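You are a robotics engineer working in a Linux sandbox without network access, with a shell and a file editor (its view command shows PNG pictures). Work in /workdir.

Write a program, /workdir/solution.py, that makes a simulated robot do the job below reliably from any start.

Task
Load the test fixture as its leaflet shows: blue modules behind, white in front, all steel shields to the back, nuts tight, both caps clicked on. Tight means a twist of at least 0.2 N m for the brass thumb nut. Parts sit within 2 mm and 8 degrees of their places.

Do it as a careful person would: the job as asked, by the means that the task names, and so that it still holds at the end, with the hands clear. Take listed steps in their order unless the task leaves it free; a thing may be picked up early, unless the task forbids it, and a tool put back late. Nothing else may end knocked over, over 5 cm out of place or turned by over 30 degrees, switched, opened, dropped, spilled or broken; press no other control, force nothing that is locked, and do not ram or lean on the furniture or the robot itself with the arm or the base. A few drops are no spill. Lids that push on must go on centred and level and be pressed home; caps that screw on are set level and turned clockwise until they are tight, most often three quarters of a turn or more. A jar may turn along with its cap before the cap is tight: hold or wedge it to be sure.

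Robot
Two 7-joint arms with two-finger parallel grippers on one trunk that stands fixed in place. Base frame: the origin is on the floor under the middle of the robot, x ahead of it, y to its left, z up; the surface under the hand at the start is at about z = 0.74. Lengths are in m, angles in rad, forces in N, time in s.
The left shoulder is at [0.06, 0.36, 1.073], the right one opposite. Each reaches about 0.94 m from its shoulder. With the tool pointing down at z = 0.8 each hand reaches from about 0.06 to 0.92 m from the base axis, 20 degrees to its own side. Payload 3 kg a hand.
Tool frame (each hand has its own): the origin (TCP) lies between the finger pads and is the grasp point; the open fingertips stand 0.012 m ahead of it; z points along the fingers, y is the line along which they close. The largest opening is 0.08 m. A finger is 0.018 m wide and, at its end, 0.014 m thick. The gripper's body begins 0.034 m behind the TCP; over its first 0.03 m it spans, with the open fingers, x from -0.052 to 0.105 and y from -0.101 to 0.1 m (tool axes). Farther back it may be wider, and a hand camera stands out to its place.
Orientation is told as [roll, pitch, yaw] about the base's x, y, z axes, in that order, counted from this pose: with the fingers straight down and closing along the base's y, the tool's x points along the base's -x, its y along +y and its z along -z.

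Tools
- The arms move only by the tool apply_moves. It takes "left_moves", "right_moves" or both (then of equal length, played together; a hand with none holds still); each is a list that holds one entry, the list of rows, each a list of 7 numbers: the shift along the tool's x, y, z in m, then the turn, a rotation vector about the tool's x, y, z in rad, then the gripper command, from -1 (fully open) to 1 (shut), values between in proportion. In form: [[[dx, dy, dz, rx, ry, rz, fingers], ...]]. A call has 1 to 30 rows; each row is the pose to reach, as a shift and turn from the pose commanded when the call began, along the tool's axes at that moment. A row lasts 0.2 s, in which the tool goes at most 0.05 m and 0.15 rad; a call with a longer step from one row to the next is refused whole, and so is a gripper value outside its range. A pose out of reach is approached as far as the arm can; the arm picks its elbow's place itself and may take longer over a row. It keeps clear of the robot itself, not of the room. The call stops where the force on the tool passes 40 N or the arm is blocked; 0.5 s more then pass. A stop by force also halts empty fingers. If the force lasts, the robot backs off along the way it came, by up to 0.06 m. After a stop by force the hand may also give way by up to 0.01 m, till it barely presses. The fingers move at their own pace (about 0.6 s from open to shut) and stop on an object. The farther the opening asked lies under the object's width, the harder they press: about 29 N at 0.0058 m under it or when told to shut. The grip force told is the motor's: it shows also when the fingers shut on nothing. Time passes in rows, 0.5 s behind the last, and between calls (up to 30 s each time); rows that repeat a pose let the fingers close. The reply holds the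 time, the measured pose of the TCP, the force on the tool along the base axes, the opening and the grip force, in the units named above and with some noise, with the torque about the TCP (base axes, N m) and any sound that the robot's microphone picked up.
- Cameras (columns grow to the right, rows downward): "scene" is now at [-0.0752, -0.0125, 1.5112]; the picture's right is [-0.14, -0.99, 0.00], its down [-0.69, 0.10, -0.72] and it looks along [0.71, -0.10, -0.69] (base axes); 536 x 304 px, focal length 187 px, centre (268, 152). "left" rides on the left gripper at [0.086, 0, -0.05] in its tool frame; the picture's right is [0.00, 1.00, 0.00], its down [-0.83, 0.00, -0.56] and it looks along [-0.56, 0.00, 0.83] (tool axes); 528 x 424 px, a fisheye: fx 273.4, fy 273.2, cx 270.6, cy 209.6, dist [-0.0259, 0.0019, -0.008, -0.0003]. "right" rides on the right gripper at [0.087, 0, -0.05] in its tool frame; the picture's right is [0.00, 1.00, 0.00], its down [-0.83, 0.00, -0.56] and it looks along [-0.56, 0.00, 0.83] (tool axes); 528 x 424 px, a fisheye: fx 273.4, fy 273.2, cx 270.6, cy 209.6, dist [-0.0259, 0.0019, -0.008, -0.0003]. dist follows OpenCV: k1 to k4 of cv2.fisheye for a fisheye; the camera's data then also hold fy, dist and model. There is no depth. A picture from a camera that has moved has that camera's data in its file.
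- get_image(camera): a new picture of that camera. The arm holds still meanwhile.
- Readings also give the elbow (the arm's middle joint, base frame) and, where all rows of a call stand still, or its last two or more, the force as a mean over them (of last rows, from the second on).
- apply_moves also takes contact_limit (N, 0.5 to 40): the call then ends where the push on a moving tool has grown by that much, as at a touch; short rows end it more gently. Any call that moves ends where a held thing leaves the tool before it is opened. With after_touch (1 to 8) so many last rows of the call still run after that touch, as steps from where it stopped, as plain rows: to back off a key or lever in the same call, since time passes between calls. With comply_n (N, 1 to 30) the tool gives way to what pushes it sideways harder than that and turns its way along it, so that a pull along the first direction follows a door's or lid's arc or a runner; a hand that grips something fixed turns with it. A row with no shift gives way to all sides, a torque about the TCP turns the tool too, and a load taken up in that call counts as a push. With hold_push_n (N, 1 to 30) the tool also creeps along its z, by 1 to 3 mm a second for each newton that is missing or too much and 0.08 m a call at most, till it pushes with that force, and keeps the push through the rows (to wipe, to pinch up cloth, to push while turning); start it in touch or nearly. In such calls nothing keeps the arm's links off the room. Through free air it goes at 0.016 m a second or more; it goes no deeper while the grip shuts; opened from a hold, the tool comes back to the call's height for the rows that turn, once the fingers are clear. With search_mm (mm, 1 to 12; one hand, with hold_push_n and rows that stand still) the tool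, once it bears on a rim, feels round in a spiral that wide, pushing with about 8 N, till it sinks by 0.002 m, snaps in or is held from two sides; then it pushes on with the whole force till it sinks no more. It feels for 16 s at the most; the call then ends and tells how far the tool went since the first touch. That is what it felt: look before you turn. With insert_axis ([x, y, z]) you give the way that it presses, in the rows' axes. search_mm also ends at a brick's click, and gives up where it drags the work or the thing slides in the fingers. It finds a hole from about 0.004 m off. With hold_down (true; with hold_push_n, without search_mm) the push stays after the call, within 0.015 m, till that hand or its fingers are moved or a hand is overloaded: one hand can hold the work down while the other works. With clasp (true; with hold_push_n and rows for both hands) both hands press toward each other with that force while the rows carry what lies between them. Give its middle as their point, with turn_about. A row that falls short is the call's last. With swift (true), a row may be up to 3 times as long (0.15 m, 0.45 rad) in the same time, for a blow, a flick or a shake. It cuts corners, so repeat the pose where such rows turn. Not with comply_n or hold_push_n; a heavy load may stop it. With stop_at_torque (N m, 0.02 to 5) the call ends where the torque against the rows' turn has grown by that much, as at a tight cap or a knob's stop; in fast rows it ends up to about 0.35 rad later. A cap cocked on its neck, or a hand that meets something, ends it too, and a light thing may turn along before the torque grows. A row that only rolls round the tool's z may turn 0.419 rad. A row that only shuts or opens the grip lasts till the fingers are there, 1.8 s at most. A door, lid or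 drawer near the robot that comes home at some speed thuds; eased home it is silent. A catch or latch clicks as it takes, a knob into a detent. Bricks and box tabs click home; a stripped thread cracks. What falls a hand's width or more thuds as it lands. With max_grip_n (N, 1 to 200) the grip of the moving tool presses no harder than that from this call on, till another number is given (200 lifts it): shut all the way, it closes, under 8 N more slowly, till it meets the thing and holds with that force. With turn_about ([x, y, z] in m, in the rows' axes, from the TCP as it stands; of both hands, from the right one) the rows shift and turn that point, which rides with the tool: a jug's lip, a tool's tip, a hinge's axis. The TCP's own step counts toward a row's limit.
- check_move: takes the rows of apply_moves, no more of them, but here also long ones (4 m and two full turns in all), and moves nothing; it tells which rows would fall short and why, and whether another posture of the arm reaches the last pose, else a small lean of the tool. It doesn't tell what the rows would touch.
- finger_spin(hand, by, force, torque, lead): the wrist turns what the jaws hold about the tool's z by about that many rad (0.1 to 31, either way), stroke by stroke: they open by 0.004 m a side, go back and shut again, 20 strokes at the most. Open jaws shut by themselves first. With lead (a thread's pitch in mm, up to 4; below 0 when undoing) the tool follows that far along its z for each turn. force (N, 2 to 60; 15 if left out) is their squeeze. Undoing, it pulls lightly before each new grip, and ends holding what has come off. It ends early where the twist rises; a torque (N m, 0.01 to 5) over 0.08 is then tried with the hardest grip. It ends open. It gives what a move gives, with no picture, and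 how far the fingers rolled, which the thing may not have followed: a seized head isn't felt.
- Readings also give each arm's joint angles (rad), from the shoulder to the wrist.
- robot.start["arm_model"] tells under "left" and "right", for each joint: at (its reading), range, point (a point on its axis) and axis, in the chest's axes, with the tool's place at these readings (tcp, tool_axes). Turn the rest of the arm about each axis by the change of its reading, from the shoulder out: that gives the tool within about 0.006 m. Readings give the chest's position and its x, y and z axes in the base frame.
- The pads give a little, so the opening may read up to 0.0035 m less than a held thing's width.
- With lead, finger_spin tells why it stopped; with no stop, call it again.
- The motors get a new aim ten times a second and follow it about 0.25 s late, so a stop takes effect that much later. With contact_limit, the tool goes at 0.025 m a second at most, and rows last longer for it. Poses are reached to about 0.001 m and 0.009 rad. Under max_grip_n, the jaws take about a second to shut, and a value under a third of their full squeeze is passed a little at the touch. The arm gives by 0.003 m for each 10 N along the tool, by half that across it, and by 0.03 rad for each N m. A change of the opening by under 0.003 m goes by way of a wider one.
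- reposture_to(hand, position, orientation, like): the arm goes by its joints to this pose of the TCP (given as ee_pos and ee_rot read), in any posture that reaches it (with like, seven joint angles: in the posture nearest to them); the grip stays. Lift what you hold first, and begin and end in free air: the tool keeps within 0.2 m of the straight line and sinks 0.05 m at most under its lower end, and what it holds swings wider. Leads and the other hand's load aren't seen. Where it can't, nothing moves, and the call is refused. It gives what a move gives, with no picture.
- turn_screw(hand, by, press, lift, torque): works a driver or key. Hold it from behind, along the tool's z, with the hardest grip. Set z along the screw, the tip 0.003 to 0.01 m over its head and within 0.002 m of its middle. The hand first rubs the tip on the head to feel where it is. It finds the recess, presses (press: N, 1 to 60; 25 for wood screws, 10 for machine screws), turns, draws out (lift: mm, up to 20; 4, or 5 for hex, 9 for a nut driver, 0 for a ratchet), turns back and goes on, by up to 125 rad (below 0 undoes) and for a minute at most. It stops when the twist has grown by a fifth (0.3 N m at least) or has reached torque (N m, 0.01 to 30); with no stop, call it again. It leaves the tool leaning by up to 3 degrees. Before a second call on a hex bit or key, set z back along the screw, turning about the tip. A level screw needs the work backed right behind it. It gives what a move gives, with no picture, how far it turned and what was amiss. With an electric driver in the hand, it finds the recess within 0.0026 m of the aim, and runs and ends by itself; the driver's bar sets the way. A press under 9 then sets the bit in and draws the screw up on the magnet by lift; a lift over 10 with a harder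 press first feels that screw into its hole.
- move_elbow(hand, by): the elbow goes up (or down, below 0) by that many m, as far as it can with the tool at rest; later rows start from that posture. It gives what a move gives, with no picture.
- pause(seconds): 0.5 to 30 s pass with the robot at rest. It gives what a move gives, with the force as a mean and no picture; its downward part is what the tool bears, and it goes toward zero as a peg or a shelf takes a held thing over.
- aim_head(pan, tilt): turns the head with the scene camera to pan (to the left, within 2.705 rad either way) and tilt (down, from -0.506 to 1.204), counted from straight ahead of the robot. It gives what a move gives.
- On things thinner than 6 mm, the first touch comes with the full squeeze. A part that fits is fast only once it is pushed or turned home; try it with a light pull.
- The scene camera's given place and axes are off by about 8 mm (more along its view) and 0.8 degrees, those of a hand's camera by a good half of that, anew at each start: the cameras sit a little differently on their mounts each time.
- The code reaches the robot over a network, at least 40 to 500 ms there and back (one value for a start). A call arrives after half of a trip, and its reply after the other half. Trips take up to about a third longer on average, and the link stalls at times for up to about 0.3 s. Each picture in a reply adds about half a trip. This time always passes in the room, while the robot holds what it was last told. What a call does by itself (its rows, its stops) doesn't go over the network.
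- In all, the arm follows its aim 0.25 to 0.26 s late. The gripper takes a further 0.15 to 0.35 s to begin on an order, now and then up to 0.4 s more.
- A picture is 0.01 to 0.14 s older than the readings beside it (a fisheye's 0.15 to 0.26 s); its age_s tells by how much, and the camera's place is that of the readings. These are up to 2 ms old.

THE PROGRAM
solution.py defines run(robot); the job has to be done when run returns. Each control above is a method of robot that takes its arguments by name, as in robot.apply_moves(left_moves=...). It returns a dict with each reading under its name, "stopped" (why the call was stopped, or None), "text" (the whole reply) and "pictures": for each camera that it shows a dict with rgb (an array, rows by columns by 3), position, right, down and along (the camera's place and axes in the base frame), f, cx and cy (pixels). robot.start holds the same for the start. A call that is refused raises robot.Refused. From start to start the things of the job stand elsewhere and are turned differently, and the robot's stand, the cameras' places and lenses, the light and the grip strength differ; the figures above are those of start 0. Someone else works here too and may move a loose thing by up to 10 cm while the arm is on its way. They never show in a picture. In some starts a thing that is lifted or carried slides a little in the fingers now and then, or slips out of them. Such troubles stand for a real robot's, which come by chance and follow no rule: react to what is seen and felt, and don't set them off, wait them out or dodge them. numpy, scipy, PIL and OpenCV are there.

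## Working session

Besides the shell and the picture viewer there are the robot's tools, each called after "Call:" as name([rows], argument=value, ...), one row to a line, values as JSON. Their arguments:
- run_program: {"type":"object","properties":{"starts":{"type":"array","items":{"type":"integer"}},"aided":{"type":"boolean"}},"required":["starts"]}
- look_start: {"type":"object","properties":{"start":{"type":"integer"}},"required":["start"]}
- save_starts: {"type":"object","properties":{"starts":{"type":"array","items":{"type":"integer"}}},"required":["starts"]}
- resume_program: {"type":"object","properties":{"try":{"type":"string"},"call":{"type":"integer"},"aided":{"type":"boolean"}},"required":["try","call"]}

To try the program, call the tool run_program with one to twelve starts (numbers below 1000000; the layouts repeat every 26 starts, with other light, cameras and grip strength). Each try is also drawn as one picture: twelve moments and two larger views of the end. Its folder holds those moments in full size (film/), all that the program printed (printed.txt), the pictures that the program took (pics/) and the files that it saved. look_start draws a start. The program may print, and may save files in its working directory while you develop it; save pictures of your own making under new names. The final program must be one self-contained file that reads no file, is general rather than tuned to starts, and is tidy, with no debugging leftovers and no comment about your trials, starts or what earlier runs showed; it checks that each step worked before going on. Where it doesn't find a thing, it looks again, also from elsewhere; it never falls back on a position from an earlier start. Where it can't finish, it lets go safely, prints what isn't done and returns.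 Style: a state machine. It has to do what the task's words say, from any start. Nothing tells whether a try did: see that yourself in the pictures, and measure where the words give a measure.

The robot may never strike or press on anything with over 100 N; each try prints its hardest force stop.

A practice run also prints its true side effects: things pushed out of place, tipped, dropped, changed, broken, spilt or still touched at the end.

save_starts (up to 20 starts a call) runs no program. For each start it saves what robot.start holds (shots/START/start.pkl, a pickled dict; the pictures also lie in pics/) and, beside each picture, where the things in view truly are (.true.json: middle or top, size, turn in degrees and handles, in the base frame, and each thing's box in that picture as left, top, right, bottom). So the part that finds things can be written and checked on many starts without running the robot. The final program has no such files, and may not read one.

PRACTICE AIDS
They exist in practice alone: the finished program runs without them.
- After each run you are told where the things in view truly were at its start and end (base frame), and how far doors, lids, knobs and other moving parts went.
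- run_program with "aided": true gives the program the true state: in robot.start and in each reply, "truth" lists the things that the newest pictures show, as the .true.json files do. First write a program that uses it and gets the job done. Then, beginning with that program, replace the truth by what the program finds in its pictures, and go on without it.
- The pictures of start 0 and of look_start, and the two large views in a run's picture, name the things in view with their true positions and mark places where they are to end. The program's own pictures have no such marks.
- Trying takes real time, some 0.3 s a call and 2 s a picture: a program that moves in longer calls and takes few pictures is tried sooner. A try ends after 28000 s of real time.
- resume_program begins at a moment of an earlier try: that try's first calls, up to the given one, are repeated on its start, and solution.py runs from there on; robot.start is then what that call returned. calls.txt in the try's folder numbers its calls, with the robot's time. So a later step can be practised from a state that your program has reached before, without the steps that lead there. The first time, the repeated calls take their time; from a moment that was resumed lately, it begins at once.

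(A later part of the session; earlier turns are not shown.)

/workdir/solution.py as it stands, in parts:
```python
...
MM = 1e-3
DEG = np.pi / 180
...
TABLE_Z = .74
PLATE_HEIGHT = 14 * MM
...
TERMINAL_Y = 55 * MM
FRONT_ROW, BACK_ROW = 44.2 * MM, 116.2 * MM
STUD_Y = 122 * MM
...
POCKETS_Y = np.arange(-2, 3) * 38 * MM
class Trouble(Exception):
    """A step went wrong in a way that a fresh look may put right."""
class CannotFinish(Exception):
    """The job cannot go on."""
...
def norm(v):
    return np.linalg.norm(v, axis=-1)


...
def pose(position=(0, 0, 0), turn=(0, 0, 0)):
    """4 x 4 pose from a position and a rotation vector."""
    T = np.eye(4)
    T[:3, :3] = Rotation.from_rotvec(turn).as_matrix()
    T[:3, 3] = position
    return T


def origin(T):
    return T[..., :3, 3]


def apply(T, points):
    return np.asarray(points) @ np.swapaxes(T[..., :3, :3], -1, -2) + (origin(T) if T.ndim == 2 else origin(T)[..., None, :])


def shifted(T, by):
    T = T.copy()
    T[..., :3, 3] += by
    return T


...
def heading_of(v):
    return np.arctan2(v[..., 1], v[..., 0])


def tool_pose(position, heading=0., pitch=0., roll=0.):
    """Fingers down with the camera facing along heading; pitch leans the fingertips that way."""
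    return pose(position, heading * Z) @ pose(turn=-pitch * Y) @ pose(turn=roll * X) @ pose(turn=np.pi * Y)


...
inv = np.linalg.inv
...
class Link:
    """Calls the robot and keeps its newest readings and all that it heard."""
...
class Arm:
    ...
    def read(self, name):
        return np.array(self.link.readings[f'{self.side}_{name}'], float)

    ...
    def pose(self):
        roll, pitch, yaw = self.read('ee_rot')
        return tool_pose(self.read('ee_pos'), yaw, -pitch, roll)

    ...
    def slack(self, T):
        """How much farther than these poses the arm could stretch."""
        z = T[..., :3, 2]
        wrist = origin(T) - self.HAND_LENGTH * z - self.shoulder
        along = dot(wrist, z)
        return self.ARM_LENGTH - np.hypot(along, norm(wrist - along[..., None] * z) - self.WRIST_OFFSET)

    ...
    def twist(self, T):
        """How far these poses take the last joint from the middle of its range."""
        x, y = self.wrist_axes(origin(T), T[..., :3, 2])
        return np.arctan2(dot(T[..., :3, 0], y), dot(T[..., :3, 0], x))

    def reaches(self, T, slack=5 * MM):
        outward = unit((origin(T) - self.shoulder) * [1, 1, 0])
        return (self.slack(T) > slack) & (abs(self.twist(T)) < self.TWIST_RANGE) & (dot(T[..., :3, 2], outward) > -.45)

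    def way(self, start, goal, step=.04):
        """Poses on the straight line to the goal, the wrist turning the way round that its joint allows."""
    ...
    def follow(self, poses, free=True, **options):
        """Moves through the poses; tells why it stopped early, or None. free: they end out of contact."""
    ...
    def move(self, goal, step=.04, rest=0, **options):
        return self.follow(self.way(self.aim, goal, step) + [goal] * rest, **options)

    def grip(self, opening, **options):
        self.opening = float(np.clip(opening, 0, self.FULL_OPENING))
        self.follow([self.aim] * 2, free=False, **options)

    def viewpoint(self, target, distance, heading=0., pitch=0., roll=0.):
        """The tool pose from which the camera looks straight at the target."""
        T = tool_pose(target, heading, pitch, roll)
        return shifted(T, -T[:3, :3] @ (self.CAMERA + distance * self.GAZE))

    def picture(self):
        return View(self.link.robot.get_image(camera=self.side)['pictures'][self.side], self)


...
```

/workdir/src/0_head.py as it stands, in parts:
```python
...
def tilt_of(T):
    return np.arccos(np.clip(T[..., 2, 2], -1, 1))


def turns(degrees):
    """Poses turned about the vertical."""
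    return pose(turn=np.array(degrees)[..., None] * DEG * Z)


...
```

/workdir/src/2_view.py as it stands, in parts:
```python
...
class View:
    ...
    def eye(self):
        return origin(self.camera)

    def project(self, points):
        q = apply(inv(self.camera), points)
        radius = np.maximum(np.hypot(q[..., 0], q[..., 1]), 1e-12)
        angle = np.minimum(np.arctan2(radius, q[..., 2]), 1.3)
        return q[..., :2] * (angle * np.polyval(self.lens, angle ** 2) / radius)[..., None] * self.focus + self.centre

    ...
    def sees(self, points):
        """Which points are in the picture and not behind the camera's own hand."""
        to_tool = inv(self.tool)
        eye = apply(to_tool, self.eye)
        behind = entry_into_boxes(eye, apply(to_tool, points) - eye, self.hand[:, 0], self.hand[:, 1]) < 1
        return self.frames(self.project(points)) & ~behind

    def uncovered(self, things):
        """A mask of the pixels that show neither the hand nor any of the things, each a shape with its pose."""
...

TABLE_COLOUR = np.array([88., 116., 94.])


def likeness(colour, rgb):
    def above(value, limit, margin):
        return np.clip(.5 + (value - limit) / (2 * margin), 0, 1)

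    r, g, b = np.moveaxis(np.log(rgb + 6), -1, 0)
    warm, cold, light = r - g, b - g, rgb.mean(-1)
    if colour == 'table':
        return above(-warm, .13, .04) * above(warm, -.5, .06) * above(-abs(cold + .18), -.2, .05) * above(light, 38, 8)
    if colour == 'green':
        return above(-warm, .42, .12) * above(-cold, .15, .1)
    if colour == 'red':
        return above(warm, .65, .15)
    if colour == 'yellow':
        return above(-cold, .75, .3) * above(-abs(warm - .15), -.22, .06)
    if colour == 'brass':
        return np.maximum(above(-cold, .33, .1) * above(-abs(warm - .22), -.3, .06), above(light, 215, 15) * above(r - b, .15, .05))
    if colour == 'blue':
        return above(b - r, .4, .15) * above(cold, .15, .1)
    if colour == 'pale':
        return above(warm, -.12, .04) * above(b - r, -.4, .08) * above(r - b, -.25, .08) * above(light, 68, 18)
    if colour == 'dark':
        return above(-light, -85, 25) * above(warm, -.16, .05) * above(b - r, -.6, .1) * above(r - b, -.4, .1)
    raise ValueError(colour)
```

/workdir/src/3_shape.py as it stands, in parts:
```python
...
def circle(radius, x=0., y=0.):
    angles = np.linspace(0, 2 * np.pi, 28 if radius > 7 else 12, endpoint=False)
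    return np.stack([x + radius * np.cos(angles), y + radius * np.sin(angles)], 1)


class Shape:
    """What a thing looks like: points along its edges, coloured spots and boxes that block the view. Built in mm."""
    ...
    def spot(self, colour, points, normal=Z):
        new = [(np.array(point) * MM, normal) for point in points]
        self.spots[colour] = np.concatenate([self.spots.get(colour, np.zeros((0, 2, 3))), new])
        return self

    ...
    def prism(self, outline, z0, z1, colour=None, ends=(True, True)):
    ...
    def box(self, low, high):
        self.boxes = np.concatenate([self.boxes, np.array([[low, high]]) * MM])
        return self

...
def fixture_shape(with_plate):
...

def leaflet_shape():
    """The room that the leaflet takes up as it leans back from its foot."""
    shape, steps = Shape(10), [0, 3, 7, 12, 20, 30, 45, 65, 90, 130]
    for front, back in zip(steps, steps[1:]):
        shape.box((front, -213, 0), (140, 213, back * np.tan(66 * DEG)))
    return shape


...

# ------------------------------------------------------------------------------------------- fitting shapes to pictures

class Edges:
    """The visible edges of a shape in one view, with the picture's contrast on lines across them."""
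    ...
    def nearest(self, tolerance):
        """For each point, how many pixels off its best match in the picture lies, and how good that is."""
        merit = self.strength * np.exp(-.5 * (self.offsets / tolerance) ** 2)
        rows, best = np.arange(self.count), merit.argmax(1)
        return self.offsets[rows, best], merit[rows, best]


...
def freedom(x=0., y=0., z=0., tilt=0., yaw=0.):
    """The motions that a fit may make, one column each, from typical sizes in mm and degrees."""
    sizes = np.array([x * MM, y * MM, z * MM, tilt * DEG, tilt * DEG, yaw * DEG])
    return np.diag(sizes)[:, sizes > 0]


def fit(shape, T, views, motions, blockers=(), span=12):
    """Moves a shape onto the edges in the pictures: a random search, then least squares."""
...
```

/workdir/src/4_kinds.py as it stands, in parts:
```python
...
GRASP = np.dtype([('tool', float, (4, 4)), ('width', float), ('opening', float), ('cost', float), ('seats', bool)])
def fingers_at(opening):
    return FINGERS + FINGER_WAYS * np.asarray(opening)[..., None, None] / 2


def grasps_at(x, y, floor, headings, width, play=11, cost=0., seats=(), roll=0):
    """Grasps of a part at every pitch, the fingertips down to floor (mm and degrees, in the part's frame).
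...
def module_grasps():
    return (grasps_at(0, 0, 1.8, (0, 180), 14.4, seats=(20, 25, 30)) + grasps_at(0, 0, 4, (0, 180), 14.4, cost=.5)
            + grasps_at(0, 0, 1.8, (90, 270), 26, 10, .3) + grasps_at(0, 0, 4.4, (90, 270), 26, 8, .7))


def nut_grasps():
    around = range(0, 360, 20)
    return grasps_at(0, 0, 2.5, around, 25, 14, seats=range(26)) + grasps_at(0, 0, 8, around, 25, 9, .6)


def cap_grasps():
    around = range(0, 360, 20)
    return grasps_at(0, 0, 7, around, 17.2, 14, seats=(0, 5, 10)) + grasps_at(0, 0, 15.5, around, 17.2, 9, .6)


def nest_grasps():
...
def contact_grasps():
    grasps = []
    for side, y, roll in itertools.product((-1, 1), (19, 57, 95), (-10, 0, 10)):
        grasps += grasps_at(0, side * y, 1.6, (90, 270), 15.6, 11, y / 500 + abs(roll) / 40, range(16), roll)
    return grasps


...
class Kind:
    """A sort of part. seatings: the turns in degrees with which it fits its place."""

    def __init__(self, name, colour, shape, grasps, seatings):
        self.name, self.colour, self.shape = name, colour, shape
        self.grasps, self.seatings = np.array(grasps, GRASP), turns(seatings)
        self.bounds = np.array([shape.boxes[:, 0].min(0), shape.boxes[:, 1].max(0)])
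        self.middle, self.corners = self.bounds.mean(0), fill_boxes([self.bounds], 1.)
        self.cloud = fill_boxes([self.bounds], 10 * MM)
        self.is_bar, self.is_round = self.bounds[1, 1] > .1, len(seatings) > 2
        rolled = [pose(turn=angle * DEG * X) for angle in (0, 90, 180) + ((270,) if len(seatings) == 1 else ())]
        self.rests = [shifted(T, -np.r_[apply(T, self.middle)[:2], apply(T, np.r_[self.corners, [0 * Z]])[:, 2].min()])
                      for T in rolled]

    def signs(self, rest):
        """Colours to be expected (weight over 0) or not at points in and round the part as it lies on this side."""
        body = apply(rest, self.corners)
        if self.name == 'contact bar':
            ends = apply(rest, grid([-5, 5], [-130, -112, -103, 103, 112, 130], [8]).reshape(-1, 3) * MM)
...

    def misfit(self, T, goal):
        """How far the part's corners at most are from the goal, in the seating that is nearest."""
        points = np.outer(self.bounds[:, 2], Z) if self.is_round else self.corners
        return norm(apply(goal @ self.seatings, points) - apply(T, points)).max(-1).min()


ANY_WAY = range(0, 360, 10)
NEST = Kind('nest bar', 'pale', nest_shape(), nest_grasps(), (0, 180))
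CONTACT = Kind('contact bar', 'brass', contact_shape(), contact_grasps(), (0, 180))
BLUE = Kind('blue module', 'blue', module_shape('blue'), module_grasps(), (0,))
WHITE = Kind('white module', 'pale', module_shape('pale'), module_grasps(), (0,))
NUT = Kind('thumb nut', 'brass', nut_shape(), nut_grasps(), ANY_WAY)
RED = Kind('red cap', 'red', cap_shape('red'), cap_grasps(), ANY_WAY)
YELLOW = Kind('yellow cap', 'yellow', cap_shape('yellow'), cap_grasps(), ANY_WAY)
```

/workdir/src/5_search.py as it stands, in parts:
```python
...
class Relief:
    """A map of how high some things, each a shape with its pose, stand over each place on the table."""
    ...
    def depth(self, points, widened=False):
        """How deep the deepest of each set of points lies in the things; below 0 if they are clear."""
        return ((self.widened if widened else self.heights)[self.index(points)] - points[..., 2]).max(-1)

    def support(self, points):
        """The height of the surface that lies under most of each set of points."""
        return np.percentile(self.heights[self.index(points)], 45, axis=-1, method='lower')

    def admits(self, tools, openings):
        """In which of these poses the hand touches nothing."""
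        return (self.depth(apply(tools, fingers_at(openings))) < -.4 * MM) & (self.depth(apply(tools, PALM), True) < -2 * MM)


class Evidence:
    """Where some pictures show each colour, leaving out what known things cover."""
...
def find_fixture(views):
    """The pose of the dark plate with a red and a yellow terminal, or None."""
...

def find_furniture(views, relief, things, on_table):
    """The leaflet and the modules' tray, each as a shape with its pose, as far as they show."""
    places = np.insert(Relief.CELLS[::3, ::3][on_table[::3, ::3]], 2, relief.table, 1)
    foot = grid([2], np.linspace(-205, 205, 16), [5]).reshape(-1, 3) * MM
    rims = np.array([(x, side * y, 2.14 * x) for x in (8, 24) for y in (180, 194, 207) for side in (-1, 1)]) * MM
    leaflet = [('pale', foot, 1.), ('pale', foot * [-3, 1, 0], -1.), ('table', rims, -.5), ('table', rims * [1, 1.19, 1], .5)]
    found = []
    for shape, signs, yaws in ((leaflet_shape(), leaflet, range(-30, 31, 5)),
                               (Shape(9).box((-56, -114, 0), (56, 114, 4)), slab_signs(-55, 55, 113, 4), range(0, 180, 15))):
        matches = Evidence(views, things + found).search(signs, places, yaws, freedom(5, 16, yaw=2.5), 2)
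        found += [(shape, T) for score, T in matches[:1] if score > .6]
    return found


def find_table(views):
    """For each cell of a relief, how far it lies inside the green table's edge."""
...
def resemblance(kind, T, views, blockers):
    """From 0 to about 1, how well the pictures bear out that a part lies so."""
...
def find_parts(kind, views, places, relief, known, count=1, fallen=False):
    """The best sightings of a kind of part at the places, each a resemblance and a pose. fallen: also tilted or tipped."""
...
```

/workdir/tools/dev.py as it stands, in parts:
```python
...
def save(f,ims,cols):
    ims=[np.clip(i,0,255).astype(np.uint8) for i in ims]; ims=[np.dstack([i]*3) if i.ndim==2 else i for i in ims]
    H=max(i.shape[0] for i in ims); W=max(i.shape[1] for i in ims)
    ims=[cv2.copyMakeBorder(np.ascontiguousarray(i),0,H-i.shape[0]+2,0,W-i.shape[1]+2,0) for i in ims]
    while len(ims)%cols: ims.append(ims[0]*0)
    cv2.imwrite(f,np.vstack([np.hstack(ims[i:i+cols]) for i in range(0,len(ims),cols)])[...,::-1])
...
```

View /workdir/view/a.png

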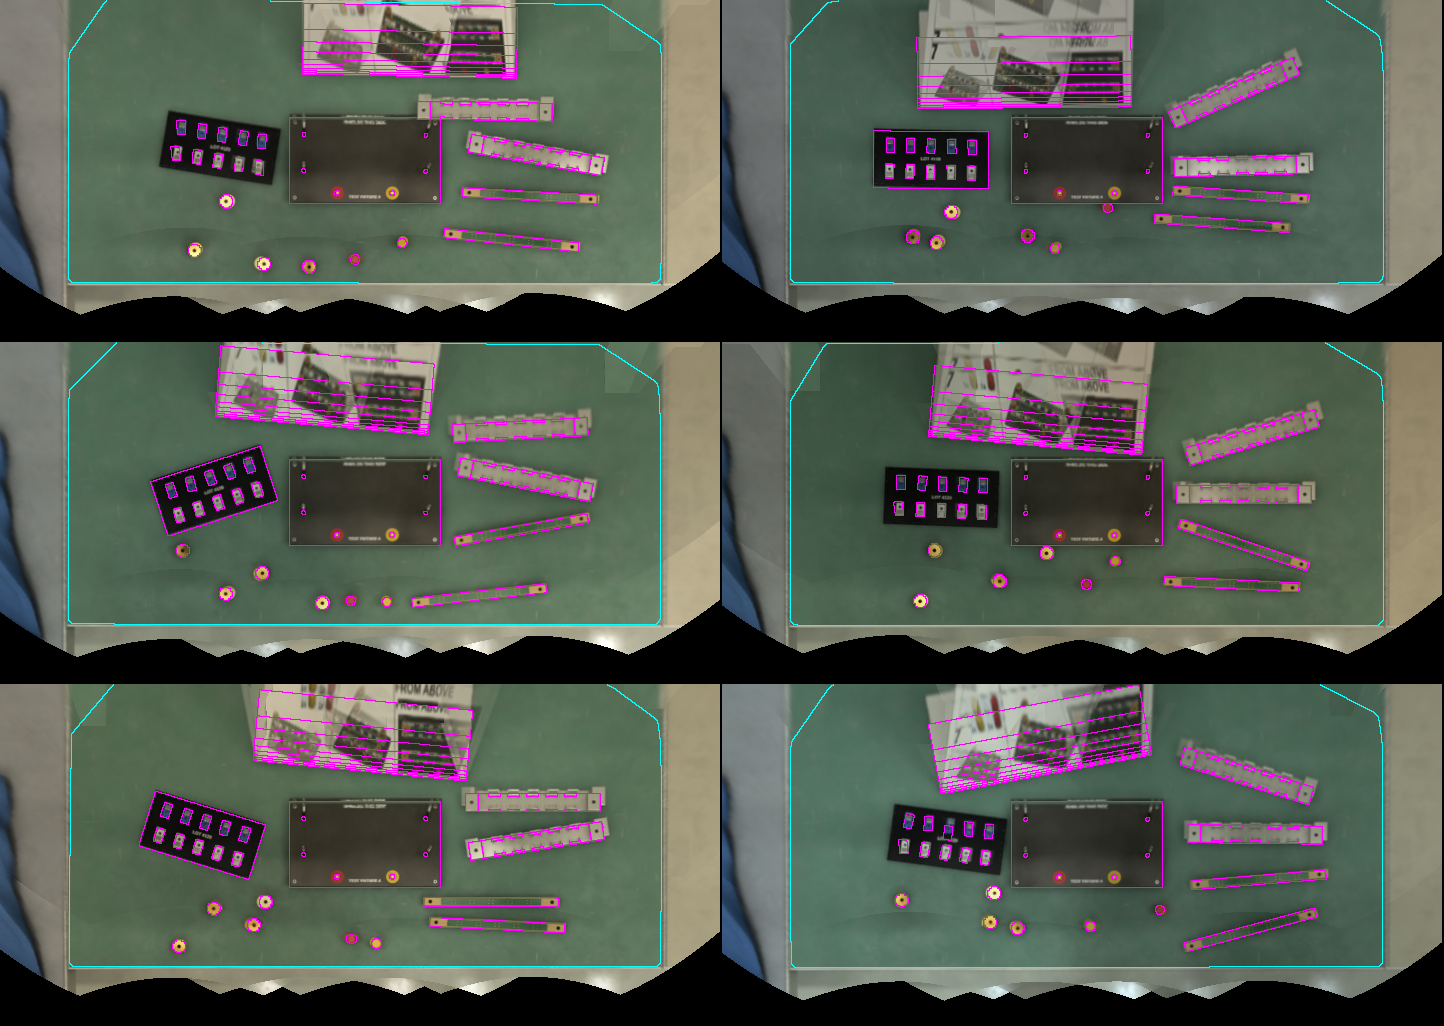

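```bash
cd /workdir && python3 - <<'E'
p='src/2_view.py'; s=open(p).read()
s=s.replace('''        return above(-light, -85, 25) * above(warm, -.16, .05) * above(b - r, -.6, .1) * above(r - b, -.4, .1)
''','''        grey = above(warm, -.16, .05) * above(b - r, -.6, .1) * above(r - b, -.4, .1)
        return np.maximum(above(-light, -95, 25) * grey, above(-light, -34, 8))
''')
open(p,'w').write(s)
p='src/4_kinds.py'; s=open(p).read()
s=s.replace('''        rolled = [pose(turn=angle * DEG * X) for angle in (0, 90, 180) + ((270,) if len(seatings) == 1 else ())]
''','''        self.rolls_about = Y if self.is_bar else X
        rolled = [pose(turn=angle * DEG * self.rolls_about) for angle in range(0, 360 if len(seatings) == 1 else 270, 90)]
''')
s=s.replace('''    """A sort of part. seatings: the turns in degrees with which it fits its place."""

    def __init__(self, name, colour, shape, grasps, seatings):
        self.name, self.colour, self.shape = name, colour, shape
''','''    """A sort of part.

    seatings: the turns, in degrees, with which it fits its place. It goes in from entry mm over its place,
    aimed press mm under it, with a push of at most so many N.
    """

    def __init__(self, name, colour, shape, grasps, seatings, entry, press, push):
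        self.name, self.colour, self.shape = name, colour, shape
        self.entry, self.press, self.push = entry * MM, press * MM, push
''')
s=s.replace("nest_grasps(), (0, 180))","nest_grasps(), (0, 180), entry=45, press=1, push=18)").replace("contact_grasps(), (0, 180))","contact_grasps(), (0, 180), entry=28, press=1.5, push=15)")
s=s.replace("module_grasps(), (0,))","module_grasps(), (0,), entry=6, press=.8, push=5)").replace("nut_grasps(), ANY_WAY)","nut_grasps(), ANY_WAY, entry=11, press=.5, push=7)").replace("cap_grasps(), ANY_WAY)","cap_grasps(), ANY_WAY, entry=18, press=4.5, push=22)")
s=s.replace('''    def misfit(self, T, goal):
        """How far the part's corners at most are from the goal, in the seating that is nearest."""
        points = np.outer(self.bounds[:, 2], Z) if self.is_round else self.corners
        return norm(apply(goal @ self.seatings, points) - apply(T, points)).max(-1).min()
''','''    def turned_like(self, T, goal):
        """Of the poses in which the part looks just as in T, the one nearest to the goal."""
        return max(T @ self.seatings, key=lambda U: U[:3, 0] @ goal[:3, 0])

    def misfit(self, T, goal):
        """How far the part's corners at most lie beside and over their places at the goal."""
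        offsets = apply(self.turned_like(T, goal), self.corners) - apply(goal, self.corners)
        return norm(offsets.mean(0)[:2]) if self.is_round else norm(offsets[:, :2]).max(), offsets[:, 2].max()
''')
open(p,'w').write(s)
p='src/3_shape.py'; s=open(p).read()
s=s.replace('''def leaflet_shape''','''def markings_shape():
    """What on the fixture has the colour of a part: its terminals and its lettering."""
    shape = Shape(5).box((-14, -36, 0), (-2, 36, .5)).box((138, -46, 0), (149, 46, .5))
    for side in (-1, 1):
        shape.prism(circle(13, 0, side * TERMINAL_Y / MM), 0, .5).prism(circle(4, 0, side * TERMINAL_Y / MM), 0, 13)
    return shape


def leaflet_shape''')
open(p,'w').write(s)
E
cat > src/6_plan.py <<'E'


# ------------------------------------------------------------------------------------------- planning

class Carry:
    """One arm takes a part with one grasp to a target: its place in the fixture (final) or a free spot."""

    def __init__(self, arm, grasp, target, final):
        self.arm, self.target, self.final = arm, target, final
        self.grasp, self.width, self.opening = grasp['tool'], grasp['width'], grasp['opening']


class Planner:
    """Chooses the next carry for a part that lies at start. The relief holds everything else."""
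    MAX_LEAN = 47 * DEG

    def __init__(self, arms, relief, inset, kind, start, whim):
        self.arms, self.relief, self.inset, self.kind, self.start = arms, relief, inset, kind, start
        self.whim = whim        # gives random extra costs, so that a second attempt differs from the first
        self.room = ndimage.distance_transform_edt(relief.heights < relief.table + 1 * MM) * Relief.CELL

    def costs(self, tools, grasps):
        """What each arm's use of each tool pose costs, in one row; infinite where it can't be used."""
        costs = np.full((len(self.arms), len(tools)), np.inf)
        reach = np.array([arm.reaches(tools) for arm in self.arms]) & (tools[:, 2, 2] < -np.cos(self.MAX_LEAN))
        usable = np.flatnonzero(reach.any(0))
        usable = usable[self.relief.admits(tools[usable], grasps['opening'][usable])]
        tools, grasps = tools[usable], grasps[usable]
        cramped = self.relief.depth(apply(tools, fingers_at(grasps['opening'])) + 5 * MM * Z, True) > 0
        for row, arm in enumerate(self.arms):
            strain = .4 * np.exp(-abs(arm.slack(tools)) / .01) + .2 * (arm.twist(tools) / arm.TWIST_RANGE) ** 2
            costs[row, usable] = np.where(reach[row, usable], grasps['cost'] + strain + .3 * cramped, np.inf)
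        return costs.ravel()

    def free_poses(self, lying, towards):
        """Poses on the bare table for the part as it lies there, those least out of the way first."""
        spots = np.insert(Relief.CELLS[::17, ::17][self.inset[::17, ::17] > .05], 2, self.relief.table, 1)
        spots = spots[np.argsort(norm(spots - origin(self.start)) + norm(spots - towards))]
        poses = (shifted(turns(range(0, 360, 30)), spots[:, None]) @ lying).reshape(-1, 4, 4)
        cells = Relief.index(apply(poses, self.kind.cloud))
        return poses[(self.room[cells].min(1) > (.012 if self.kind.is_bar else .024)) & (self.inset[cells].min(1) > .04)]

    def bring(self, goal):
        """The first carry of the cheapest chain of up to three that ends at the goal."""
        grasps, ends = self.kind.grasps, goal @ self.kind.seatings
        first = self.costs(self.start @ grasps['tool'], grasps)
        first += self.whim(len(first))
        last = np.array([self.costs(T @ grasps['tool'], grasps) for T in ends])
        last[:, ~np.tile(grasps['seats'], len(self.arms))] = np.inf
        spots, between, onward = self.free_poses(np.eye(4), origin(goal)), last[:0], last
        while (first + onward).min() > 3.5 + len(between) / 150 and len(between) < min(len(spots), 600):
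            between = np.r_[between, [self.costs(T @ grasps['tool'], grasps) for T in spots[len(between):][:75]]]
            for _ in range(2):
                from_spot = (between + onward.min(0)).min(1) + 1.2 + np.arange(len(between)) / 1000
                onward = np.r_[last, between + from_spot[:, None]]
        if not np.isfinite(first + onward).any():
            return None
        target, arm, grasp = np.unravel_index((first + onward).argmin(), (len(onward), len(self.arms), len(grasps)))
        return Carry(self.arms[arm], grasps[grasp], np.r_[ends, spots][target], target < len(ends))

    def right(self):
        """A carry that sets a tipped part down so that it falls the right way up, or one side nearer to that."""
        kind, body = self.kind, apply(self.start, self.kind.corners)
        heading = heading_of(self.start[:3, :3] @ kind.rolls_about) + (0 if kind.is_bar else 90 * DEG)
        ground = pose([*body.mean(0)[:2], max(body[:, 2].min(), self.relief.support(body))], heading * Z)
        _, width, height = np.ptp(apply(inv(ground), body), axis=0) / MM
        headings = range(0, 360, 30 if kind.is_round and tilt_of(self.start) > 150 * DEG else 180)
        grasps = np.array([grasp for floor, cost in ((max(2, height / 2 - 9), 0), (max(4.4, height / 2 - 3), .6))
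                           for grasp in grasps_at(0, 0, floor, headings, width, cost=cost)], GRASP)
        grasps['tool'] = inv(self.start) @ ground @ grasps['tool']
        first = self.costs(self.start @ grasps['tool'], grasps)
        options = []
        for index, pitch, roll in itertools.product(np.flatnonzero(np.isfinite(first)), range(-45, 31, 15),
                                                    (-42, -28, 28, 42) if kind.is_bar else (0,)):
            grasp, tool = grasps[index % len(grasps)], tool_pose(0 * Z, 0., pitch * DEG, roll * DEG)
            lying = tool @ inv(grasp['tool'])
            foot = apply(lying, kind.corners)[:, 2].min()
            drop = max(0, foot + 3 * MM - apply(tool, np.r_[fingers_at(grasp['opening']), PALM])[:, 2].min())
            cost = first[index] + self.whim(None) + tilt_of(lying) / (10 * DEG) + drop / .025
            options.append((cost, index, shifted(lying, (drop - foot) * Z)))
        for _, index, lying in sorted(options, key=lambda option: option[0])[:40]:
            arm, grasp = divmod(index, len(grasps))
            targets = self.free_poses(lying, self.arms[arm].shoulder + .6 * X)[:900]
            costs = self.costs(targets @ grasps[grasp]['tool'], grasps[[grasp] * len(targets)]).reshape(len(self.arms), -1)[arm]
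            if np.isfinite(costs).any():
                return Carry(self.arms[arm], grasps[grasp], targets[(costs + np.arange(len(costs)) / 1000).argmin()], False)
        return None


def route(arm, goal, relief, load):
    """Poses that go straight up, pass over everything with the load (points in the tool's frame) and end over the goal."""
    poses = np.array([arm.aim] + arm.way(arm.aim, goal, step=.013))
    points = apply(poses, np.r_[fingers_at(arm.width), fingers_at(arm.opening), PALM, load])
    rise = np.maximum(relief.depth(points, True) + 12 * MM, relief.table + 28 * MM - points[..., 2].min(1))
    needed = ndimage.maximum_filter1d(poses[:, 2, 3] + np.maximum(rise, 0), 7)
    poses[:, 2, 3] = np.minimum(np.maximum.accumulate(needed), np.maximum.accumulate(needed[::-1])[::-1])
    lift = arm.way(arm.aim, poses[0], .012 if len(load) else .025) if rise[0] > 0 else []
    return lift + list(poses[:-1:3]) + [poses[-1]]


def viewpoints(arms, target, distance, relief, avoid):
    """An arm and two poses side by side from which it sees the target well, its hand clear of the points to avoid."""
    options = []
    for arm, heading, pitch, farther in itertools.product(arms, range(0, 360, 30), (-12, 0, 12, 24), (0, .025, .05, .09)):
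        T = arm.viewpoint(target, distance + farther, heading * DEG, pitch * DEG)
        pair = shifted(T, np.outer([-.36, .36], T[:3, 1]) * distance)
        if arm.reaches(pair, .015).all():
            cost = (.5 * (arm is not arms[0]) + .2 * abs(arm.twist(T) - arm.twist(arm.aim)) + abs(pitch) / 40 + farther / .08)
            options.append((cost, arm, sorted(pair, key=lambda U: norm(origin(U) - origin(arm.aim)))))
    for _, arm, pair in sorted(options, key=lambda option: option[0]):
        points = apply(np.array(pair), np.r_[fingers_at(arm.FULL_OPENING), PALM]).reshape(-1, 3)
        if relief.depth(points, True) < -12 * MM and (norm(points[::3, None] - avoid[::3]) > .07).all():
            return arm, pair
    raise Trouble('no camera gets near enough')


def nut_stroke(arms, seat, opening, relief):
    """An arm and the longest run of poses, 3 degrees apart, in which it turns a nut clockwise down onto its seat."""
    options = []
    for arm, pitch in itertools.product(arms, np.array([0, 6, 12, 16, 20, 23]) * DEG):
        tool = tool_pose(-5 * MM * np.tan(pitch) * X, 0., pitch)
        tool = shifted(tool, (4 * MM - apply(tool, FINGERS)[:, 2].min()) * Z)
        poses = shifted(turns(arm.twist(shifted(tool, seat)) / DEG + np.arange(140, -141, -3)) @ tool, seat)
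        runs, count = ndimage.label(arm.reaches(poses) & (relief.depth(apply(poses, PALM), True) < -5 * MM))
        options += [((runs == run).sum() - 25 * pitch, arm, poses[runs == run]) for run in range(1, count + 1)]
    if not options:
        raise CannotFinish('a stud is out of reach')
    return max(options, key=lambda option: option[0])[1:]
E
cat > src/7_job.py <<'E'


# ------------------------------------------------------------------------------------------- the job

FIXTURE, MARKINGS = fixture_shape(True), markings_shape()
NOTHING = np.zeros((0, 3))
NUT_SEAT, NUT_START = 27 * MM, 33.2 * MM        # a nut's foot over the plate: when tight, and as it meets the thread
NUT_OPENING = 35 * MM
ENOUGH_TORQUE, AIMED_TORQUE = .2, .33           # N m
SURE, POSSIBLE = .62, .36                       # resemblances


class Part:
    """A loose part, with its pose as last seen."""

    def __init__(self, kind, T):
        self.kind, self.pose = kind, T


class Place:
    """Where a part belongs on the fixture. A module's place moves with its nest bar, which has some play."""

    def __init__(self, name, kind, position, nest=None):
        self.name, self.kind, self.position, self.nest = f'{name} {kind.name}', kind, np.array(position), nest
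        self.seated = None        # the pose of the part that is there
        self.done = False
        self.attempts = 0

    def goal(self, fixture):
        if self.nest:
            return self.nest.seated @ pose(self.position - self.nest.position)
        return fixture @ pose(self.position)


def leaflet_steps():
    rows = (('back', BACK_ROW), ('front', FRONT_ROW))
    nests = [Place(row, NEST, (x, 0, 0)) for row, x in rows]
    return (nests
            + [Place(f'no. {number}', kind, nest.position + (0, y, 8 * MM), nest)
               for kind, nest in zip((BLUE, WHITE), nests) for number, y in enumerate(POCKETS_Y, 1)]
            + [Place(row, CONTACT, (x, 0, 17 * MM)) for row, x in rows]
            + [Place(f'{row} {side}', NUT, (x, y, NUT_SEAT)) for row, x in rows for side, y in (('left', STUD_Y), ('right', -STUD_Y))]
            + [Place('left', RED, (0, TERMINAL_Y, 0)), Place('right', YELLOW, (0, -TERMINAL_Y, 0))])


class Job:
    """The state machine. Each state is a method that returns the next one."""
    MAX_ATTEMPTS = 24

    def __init__(self, robot):
        self.link = Link(robot)
        self.arms = [Arm(self.link, 'left'), Arm(self.link, 'right')]      # the first is at work, the other waits
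        self.places = leaflet_steps()
        self.fixture, self.inset, self.furniture, self.loose = None, None, [], []
        self.place, self.part, self.carry = self.places[0], None, None
        self.holding, self.in_hand, self.doubted = False, None, False
        self.random = np.random.default_rng(0)

    def run(self):
        state = self.locate
        while state:
            try:
                state = state()
            except (Trouble, self.link.robot.Refused) as trouble:
                print(f'{self.place.name}: {trouble}')
                self.place.attempts += 1
                state = self.recover if self.place.attempts < self.MAX_ATTEMPTS else self.finish
            except CannotFinish as reason:
                print(f'Cannot go on: {reason}')
                state = self.finish

    # --- what is known

    @property
    def arm(self):
        return self.arms[0]

    def other_parts(self):
        return ([(part.kind.shape, part.pose) for part in self.loose if part is not self.part]
                + [(place.kind.shape, place.seated) for place in self.places if place.seated is not None])

    def known(self):
        """All that a picture may show and that is not the part in question."""
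        return [(MARKINGS, self.fixture)] + [thing for thing in self.furniture if thing[0] is LEAFLET] + self.other_parts()

    def relief(self, with_part=False):
        if self.fixture is None:
            return Relief(TABLE_Z, [])
        part = [(self.part.kind.shape, self.part.pose)] if with_part and self.part and not self.holding else []
        return Relief(origin(self.fixture)[2] - PLATE_HEIGHT, [(FIXTURE, self.fixture)] + self.furniture + self.other_parts() + part)

    # --- moving and looking

    def travel(self, arm, goal, rest=4):
        carrying = self.holding and arm is self.arm
        load = apply(inv(self.carry.grasp), self.part.kind.cloud) if carrying else NOTHING
        poses = route(arm, goal, self.relief(with_part=True), load)
        stopped = arm.follow(poses + poses[-1:] + arm.way(poses[-1], goal, .02) + [goal] * rest)
        if carrying:
            self.check_hold(stopped)
        if stopped:
            raise Trouble(f'the {arm.side} arm stopped: {stopped}')

    def use(self, arm):
        """Makes room for this arm by sending the other one home."""
        self.arms.sort(key=lambda other: other is not arm)
        self.send_home(self.arms[1])

    def send_home(self, arm):
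        if norm(origin(arm.aim) - origin(arm.home)) > .03:
            self.travel(arm, arm.home, rest=0)

    def picture_from(self, arm, T):
        self.travel(arm, T)
        return arm.picture()

    def look_at(self, kind, T):
        arm, pair = viewpoints(self.arms, apply(T, kind.middle), .18 if kind.is_bar else .125, self.relief(with_part=True), NOTHING)
        self.use(arm)
        return [self.picture_from(arm, U) for U in pair]

    def overview(self):
        """Pictures of the whole table, from a little elsewhere each time."""
        views, offset = [], self.random.uniform(-.02, .02, 3) * (self.place.attempts > 0)
        for arm in list(self.arms):
            self.use(arm)
            arm.opening = arm.FULL_OPENING
            own = [self.picture_from(arm, tool_pose(offset + (x, arm.sign * y - .03, .96)))
                   for x, y in ((.66, .36), (.8, .34), (.76, .1), (.66, .08))]
            arm.balance = colour_balance(own)
            views += own
        return views

    def check_hold(self, stopped):
        if (stopped and 'left the tool' in stopped) or self.arm.width < 4 * MM:
            self.holding = False
            self.part.pose = self.arm.pose @ inv(self.carry.grasp)
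            cloud = apply(self.part.pose, self.part.kind.cloud)
            self.part.pose = shifted(self.part.pose, min(0, self.relief().support(cloud) - cloud[:, 2].min()) * Z)
            raise Trouble('the part slipped out of the fingers')

    def lower(self, goal, push, step=2 * MM):
        """Goes gently down towards the goal; tells how far over it the tool stays."""
        stopped = self.arm.move(goal, step, rest=1, free=False, contact_limit=push)
        if self.holding:
            self.check_hold(stopped)
        return (origin(self.arm.pose) - origin(goal))[2]

    def let_go(self):
        self.part.pose = self.arm.pose @ inv(self.carry.grasp)
        self.holding = False
        self.arm.grip(self.carry.opening)
        self.arm.move(shifted(self.arm.aim, .03 * Z), step=.01)

    # --- states: getting to know the table

    def locate(self):
        views = self.overview()
        self.fixture, self.inset = find_fixture(views), find_table(views)
        if self.fixture is None:
            raise Trouble('the fixture is not in sight')
        self.furniture = find_furniture(views, self.fixture, self.inset)
        self.first_views = views
        return self.calibrate

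    def calibrate(self):
        views, target, relief = [], apply(self.fixture, 12 * MM * X), self.relief()
        for arm in list(self.arms):
            self.use(arm)
            for distance, heading, pitch in ((.15, 45, 0), (.17, 0, 22), (.13, -5, 5), (.16, -45, 25), (.16, -100, 15),
                                             (.14, -170, 0), (.14, -170, -25)):
                T = arm.viewpoint(target, distance, arm.sign * heading * DEG, pitch * DEG)
                if arm.reaches(T) and relief.depth(apply(T, PALM), True) < -.03:
                    views.append(self.picture_from(arm, T))
        views += [view for view in self.first_views if view.sees(target)]
        self.fixture, quality = calibrate(self.fixture, views, self.arms)
        if quality < .5:
            raise Trouble('the pictures of the fixture do not agree')
        self.first_views = None
        return self.survey

    def survey(self):
        views = self.overview()
        self.part, self.loose, self.inset = None, [], find_table(views)
        self.furniture = find_furniture(views, self.fixture, self.inset)
        places, relief = Relief.CELLS[::2, ::2][self.inset[::2, ::2] > 4 * MM], self.relief()
        for fallen, kind in itertools.product((False, True), (NEST, CONTACT, BLUE, NUT, WHITE, RED, YELLOW)):
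            missing = (sum(place.kind is kind and place.seated is None for place in self.places)
                       - sum(part.kind is kind for part in self.loose))
            if missing:
                sightings = find_parts(kind, views, places, relief, self.known(), missing, fallen)
                self.loose += [Part(kind, T) for match, T in sightings if match > (.25 if fallen else .45)]
        return self.choose

    # --- states: one part after the other

    def choose(self):
        waiting = [place for place in self.places if not place.done]
        if not waiting:
            return self.finish
        self.place = waiting[0]
        if self.place.seated is not None:
            return self.fasten
        parts = [part for part in self.loose if part.kind is self.place.kind]
        if not parts:
            self.place.attempts += 5
            raise Trouble('the part is not in sight')
        self.part = min(parts, key=lambda part: norm(origin(part.pose) - origin(self.fixture)) - 10 * origin(part.pose)[2])
        return self.inspect

    def inspect(self):
        kind, believed, known, relief = self.part.kind, self.part.pose, self.known(), self.relief()
        views = self.look_at(kind, believed)
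        level = pose([*origin(believed)[:2], relief.support(apply(believed, kind.cloud))], heading_of(believed[:3, 0]) * Z)
        slight = freedom(2, 2, yaw=0 if kind.is_round else .7 if kind.is_bar else 6)
        T = fit(kind.shape, level, views, slight, known)
        sightings = [(resemblance(kind, T, views, known), T)]
        places = Relief.CELLS[::2, ::2][self.inset[::2, ::2] > 4 * MM]
        places = places[norm(places - origin(believed)[:2]) < (.2 if kind.is_bar else .11)]
        for fallen in (False, True):
            if max(match for match, _ in sightings) < SURE:
                sightings += find_parts(kind, views, places, relief, known, 1, fallen)
        match, T = max(sightings, key=lambda sighting: sighting[0])
        self.match = match
        if match < POSSIBLE:
            self.loose.remove(self.part)
            self.part = None
            raise Trouble('the part is not where it was')
        self.part.pose = T
        self.place.attempts += .5
        moved = norm(apply(T, kind.middle) - apply(believed, kind.middle))
        if moved > .025:
            raise Trouble('the part lies elsewhere than it did')
        self.doubted &= moved < 1.5 * MM
        return self.plan

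    def plan(self):
        kind, goal = self.part.kind, self.place.goal(self.fixture)
        planner = Planner(self.arms, self.relief(), self.inset, kind, self.part.pose,
                          lambda count: self.random.uniform(0, .08 * max(0, self.place.attempts - 3), count))
        if tilt_of(self.part.pose) > 45 * DEG:
            self.carry = planner.right()
        else:
            self.carry = planner.bring(shifted(goal, (NUT_START - NUT_SEAT) * Z * (kind is NUT)))
        if not self.carry:
            self.place.attempts += 3
            raise Trouble('no hand can take the part where it lies')
        return self.pick

    def pick(self):
        carry, kind, T = self.carry, self.part.kind, self.part.pose
        self.use(carry.arm)
        self.arm.opening = carry.opening
        view = self.picture_from(self.arm, shifted(T @ carry.grasp, .024 * Z))
        seen = fit(kind.shape, T, [view], freedom(2, 2), self.known())
        self.hover = norm(view.project(origin(seen)) - view.project(origin(T))), resemblance(kind, seen, [view], self.known())
        if not self.doubted and (self.hover[0] > 5 or self.hover[1] < POSSIBLE):
            self.doubted = True
            raise Trouble('the part seems to have been moved')
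        self.doubted = False
        if self.lower(T @ carry.grasp, push=5, step=3.5 * MM) > 2.5 * MM:
            raise Trouble('the fingers met something on the way down')
        self.arm.grip(0)
        if abs(self.arm.width - carry.width) > (3 * MM if tilt_of(T) < 45 * DEG else .7 * carry.width):
            raise Trouble('the fingers did not close on the part as planned')
        offset = origin(inv(carry.grasp) @ inv(T) @ self.arm.pose)
        carry.grasp = carry.grasp @ pose(offset * [1, 0, 1])
        self.holding = True
        if carry.final and not kind.is_bar:
            self.in_hand = self.arm.picture()
        return self.transport

    def transport(self):
        kind, over = self.part.kind, self.carry.target @ self.carry.grasp
        if not self.carry.final:
            self.travel(self.arm, shifted(over, 12 * MM * Z), rest=2)
            return self.set_down
        self.travel(self.arm, shifted(over, (kind.entry + (10 * MM if kind.is_bar else 5 * MM)) * Z))
        return self.align if kind.is_bar else self.check_grasp

    def set_down(self):
        self.lower(self.carry.target @ self.carry.grasp, push=6)
        self.let_go()
        return self.inspect

    def check_grasp(self):
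        self.slid = slide_between(self.in_hand, self.arm.picture(), self.part.kind, inv(self.carry.grasp))
        if self.slid > 3 + self.place.attempts / 4:
            raise Trouble('the part has slid in the fingers')
        return self.insert

    def align(self):
        """Measures how the bar hangs in the hand, with the other hand's camera at its far end."""
        kind, T = self.part.kind, self.arm.pose @ inv(self.carry.grasp)
        far_end = max(apply(T, np.outer([-1, 1], STUD_Y * Y) + kind.middle), key=lambda end: norm(end - origin(self.arm.pose)))
        other, pair = viewpoints(self.arms[1:], far_end, .14, self.relief(), apply(self.arm.pose, PALM))
        views = [self.picture_from(other, U) for U in pair]
        self.send_home(other)
        views.append(self.arm.picture())
        self.check_hold(None)
        T = hanging_pose(kind, T, self.arm.pose, views)
        self.match = resemblance(kind, T, views, ())
        self.carry.grasp = inv(T) @ self.arm.pose
        tool = self.carry.target @ self.carry.grasp
        if self.match < POSSIBLE or not (self.arm.reaches(tool, 2 * MM) and self.relief().admits(shifted(tool, 2 * MM * Z), self.carry.opening)):
            raise Trouble('the bar has slid in the fingers')
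        return self.insert

    def insert(self):
        kind, tool = self.part.kind, self.carry.target @ self.carry.grasp
        for offset in np.array([0 * X, X, -X, Y, -Y]) * 1.2 * MM:
            self.check_hold(self.arm.move(shifted(tool, offset + kind.entry * Z), step=.006, rest=4))
            self.short = self.lower(shifted(tool, offset - kind.press * Z), kind.push) - kind.press
            if self.short < 1.6 * MM:
                self.let_go()
                return self.check
            if kind.is_bar:
                break
        raise Trouble('the part does not go in')

    def check(self):
        kind, known = self.part.kind, self.known()
        views = self.look_at(kind, self.part.pose)
        if self.place.nest:
            self.place.nest.seated = fit(NEST.shape, self.place.nest.seated, views, freedom(.4, .4, yaw=.1), known)
        goal = shifted(self.place.goal(self.fixture), (NUT_START - NUT_SEAT) * Z * (kind is NUT))
        angle = .7 if kind.is_bar else 4
        T = self.part.pose = fit(kind.shape, goal, views, freedom(1.2, 1.2, 1.5, angle, angle * (not kind.is_round)), known)
        beside, over = kind.misfit(T, goal)
        self.match = resemblance(kind, T, views, known), beside * 1e3, over * 1e3
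        if self.match[0] < POSSIBLE or beside > 2.5 * MM or over > (4 if kind is NUT else 2.2) * MM:
            raise Trouble('the part does not sit in its place')
        self.place.seated = goal if kind.is_round else fit(kind.shape, goal, views, freedom(.6, .6, yaw=angle / 3), known)
        self.loose.remove(self.part)
        self.part = None
        return self.fasten if kind is NUT else self.tick_off

    def fasten(self):
        seat = origin(self.place.goal(self.fixture))
        arm, stroke = nut_stroke(self.arms, seat, NUT_OPENING, self.relief())
        self.use(arm)
        arm.opening = NUT_OPENING
        self.travel(arm, shifted(stroke[0], .022 * Z))
        if self.lower(stroke[0], push=5, step=3.5 * MM) > 2.5 * MM:
            raise Trouble('the fingers met something on the way down')
        spanner = Spanner(arm, stroke, seat)
        while spanner.turned < 11 * 2 * np.pi:
            if spanner.run_down() and spanner.tighten() >= ENOUGH_TORQUE:
                arm.move(shifted(arm.aim, .03 * Z), step=.01)
                self.place.seated = self.place.goal(self.fixture)
                return self.tick_off
        raise Trouble('the nut does not get tight')

    def tick_off(self):
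        self.place.done = True
        print(f'{self.place.name}: done')
        return self.choose

    # --- states: when something went wrong, and the end

    def recover(self):
        if self.holding:
            self.put_back()
        elif self.arm.opening == 0:
            self.arm.grip(max(self.arm.width + 10 * MM, 20 * MM))
        if self.fixture is None or self.first_views:
            return self.locate
        return self.inspect if self.part else self.survey

    def put_back(self):
        tool = self.part.pose @ self.carry.grasp
        self.travel(self.arm, shifted(tool, 12 * MM * Z), rest=2)
        self.lower(tool, push=6)
        self.let_go()

    def finish(self):
        for step in (lambda: self.holding and self.put_back(), lambda: self.arm.grip(self.arm.width + 10 * MM),
                     lambda: self.send_home(self.arms[1]), lambda: self.send_home(self.arm)):
            try:
                step()
            except (Trouble, self.link.robot.Refused) as trouble:
                print(f'While clearing the hands: {trouble}')
        waiting = [place.name for place in self.places if not place.done]
        print(f'Not done: {", ".join(waiting)}.' if waiting else 'The fixture is loaded.')


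def run(robot):
    Job(robot).run()
E
cat >> src/6_plan.py <<'E'


class Spanner:
    """Turns a nut with the fingers, stroke by stroke. The open fingers stand round the nut at the stroke's start."""
    STEP = 3 * DEG

    def __init__(self, arm, stroke, axis):
        self.arm, self.stroke, self.axis, self.turned = arm, list(stroke), axis, 0.

    def torque(self, readings):
        """The mean twist on the hand about the stud."""
        total = 0.
        for i in range(readings):
            if i:
                self.arm.follow([self.arm.aim], free=False)
            total += (self.arm.read('wrist_torque') + np.cross(origin(self.arm.pose) - self.axis, self.arm.force))[2]
        return total / readings

    def turn_back(self):
        reached = np.argmax([T[:3, 1] @ self.arm.pose[:3, 1] for T in self.stroke])
        self.turned += max(reached, 5) * self.STEP
        self.arm.grip(NUT_OPENING)
        stopped = self.arm.follow(self.stroke[reached::-5] + self.stroke[:1] * 3)
        if stopped:
            raise Trouble(f'the hand stopped as it turned back: {stopped}')

    def run_down(self):
        """One quick stroke; tells whether the nut resisted."""
        self.arm.grip(0)
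        if not 21 * MM < self.arm.width < 29 * MM:
            raise Trouble('the fingers do not find the nut')
        stopped = self.arm.follow(self.stroke[5::5] + self.stroke[-1:], free=False, stop_at_torque=.11)
        self.turn_back()
        return bool(stopped) or self.turned > 8 * 2 * np.pi

    def tighten(self):
        """One slow stroke up to the aimed torque, or till the fingers slip round; tells the greatest torque."""
        idle, torques = self.torque(5), []
        self.arm.grip(0)
        for T in self.stroke[1:28]:
            if self.arm.follow([T] * 2, free=False):
                break
            torques.append(self.torque(3) - idle)
            if torques[-1] > AIMED_TORQUE or (len(torques) >= 5 and max(torques) < .07):
                break
        self.torques = torques
        self.turn_back()
        return max(torques, default=0.)
E
python3 - <<'E'
p='/workdir/src/5_search.py'; s=open(p).read()
s=s.replace('''def find_furniture(views, relief, things, on_table):''','''def find_furniture(views, fixture, inset):''').replace("[on_table[::3, ::3]], 2, relief.table, 1)","[inset[::3, ::3] > 0], 2, origin(fixture)[2] - PLATE_HEIGHT, 1)")
s=s.replace("((leaflet_shape(), leaflet, range(-30, 31, 5)),\n                               (Shape(9).box((-56, -114, 0), (56, 114, 4)), slab_signs","((LEAFLET, leaflet, range(-30, 31, 5)), (TRAY, slab_signs").replace("Evidence(views, things + found)","Evidence(views, [(FIXTURE, fixture)] + found)")
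s+='''

def hanging_pose(kind, T, tool, views):
    """The pose of a held bar, which may have sunk or swung about the fingers. Its roll is left as it is."""
    lever, across = origin(T) - origin(tool), T[:3, 0]
    for shift, droop, span in ((2.5, 2.5, 36), (1, .4, 10)):
        swings = [np.r_[np.cross(axis, lever), axis] * angle * DEG for axis, angle in ((across, droop), (Z, .5))]
        T = fit(kind.shape, T, views, np.column_stack([freedom(shift, shift, shift), *swings]), span=span)
    return T


def slide_between(before, after, kind, held):
    """By how many pixels a held part has moved from one picture of its own hand to another."""
    corners = []
    for view in (before, after):
        x, y, z = view.tool[:3, :3].T
        motions = np.column_stack([np.r_[1.5 * MM * x, 0 * x], np.r_[.5 * MM * y, 0 * y], np.r_[1.5 * MM * z, 0 * z], np.r_[0 * y, 4 * DEG * y]])
        T = fit(kind.shape, view.tool @ held, [view], motions, span=16)
        corners.append(view.project(apply(T, kind.corners)))
    return norm(corners[1] - corners[0]).max()
'''
open(p,'w').write(s)
p='/workdir/src/3_shape.py'; s=open(p).read()
s=s.replace('''

# ------------------------------------------------------------------------------------------- fitting''','''

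FIXTURE, MARKINGS, LEAFLET = fixture_shape(True), markings_shape(), leaflet_shape()
TRAY = Shape(9).box((-56, -114, 0), (56, 114, 4))


# ------------------------------------------------------------------------------------------- fitting''')
open(p,'w').write(s)
p='/workdir/src/7_job.py'; s=open(p).read()
s=s.replace("FIXTURE, MARKINGS = fixture_shape(True), markings_shape()\n",""); open(p,'w').write(s)
p='/workdir/src/2_view.py'; s=open(p).read()
s=s.replace('''TABLE_COLOUR = np.array([88., 116., 94.])
''','''def colour_balance(views):
    """The gains that give the green table, which fills most of these pictures, a standard colour."""
    colours = np.concatenate([view.image[view.uncovered([]) > 0][::20] for view in views])
    greenness = np.log(colours + 6) @ [-1, 2, -1]
    return np.array([88, 116, 94]) / np.median(colours[greenness >= np.percentile(greenness, 30)], 0)
'''); open(p,'w').write(s)
E
cat > tools/devwrap.py <<'E'


# ---- development wrapper
import pickle as _pk, sys as _sys, time as _time, traceback as _tb
np.set_printoptions(precision=1, suppress=True, linewidth=200)
class _Rec:
    def __init__(s, robot):
        s._r = robot; s.Refused = robot.Refused; s._f = open('replies.pkl', 'wb'); s.n = 0; s.truth = None
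        s.start = robot.start if 'left_ee_pos' in robot.start else robot.pause(seconds=.5)
        _pk.dump(('start', {}, dict(s.start)), s._f); s.last = s.start
    def __getattr__(s, name):
        def f(**kw):
            r = getattr(s._r, name)(**kw); s.n += 1; s.last = r
            if name == 'get_image': s.truth = r.get('truth')
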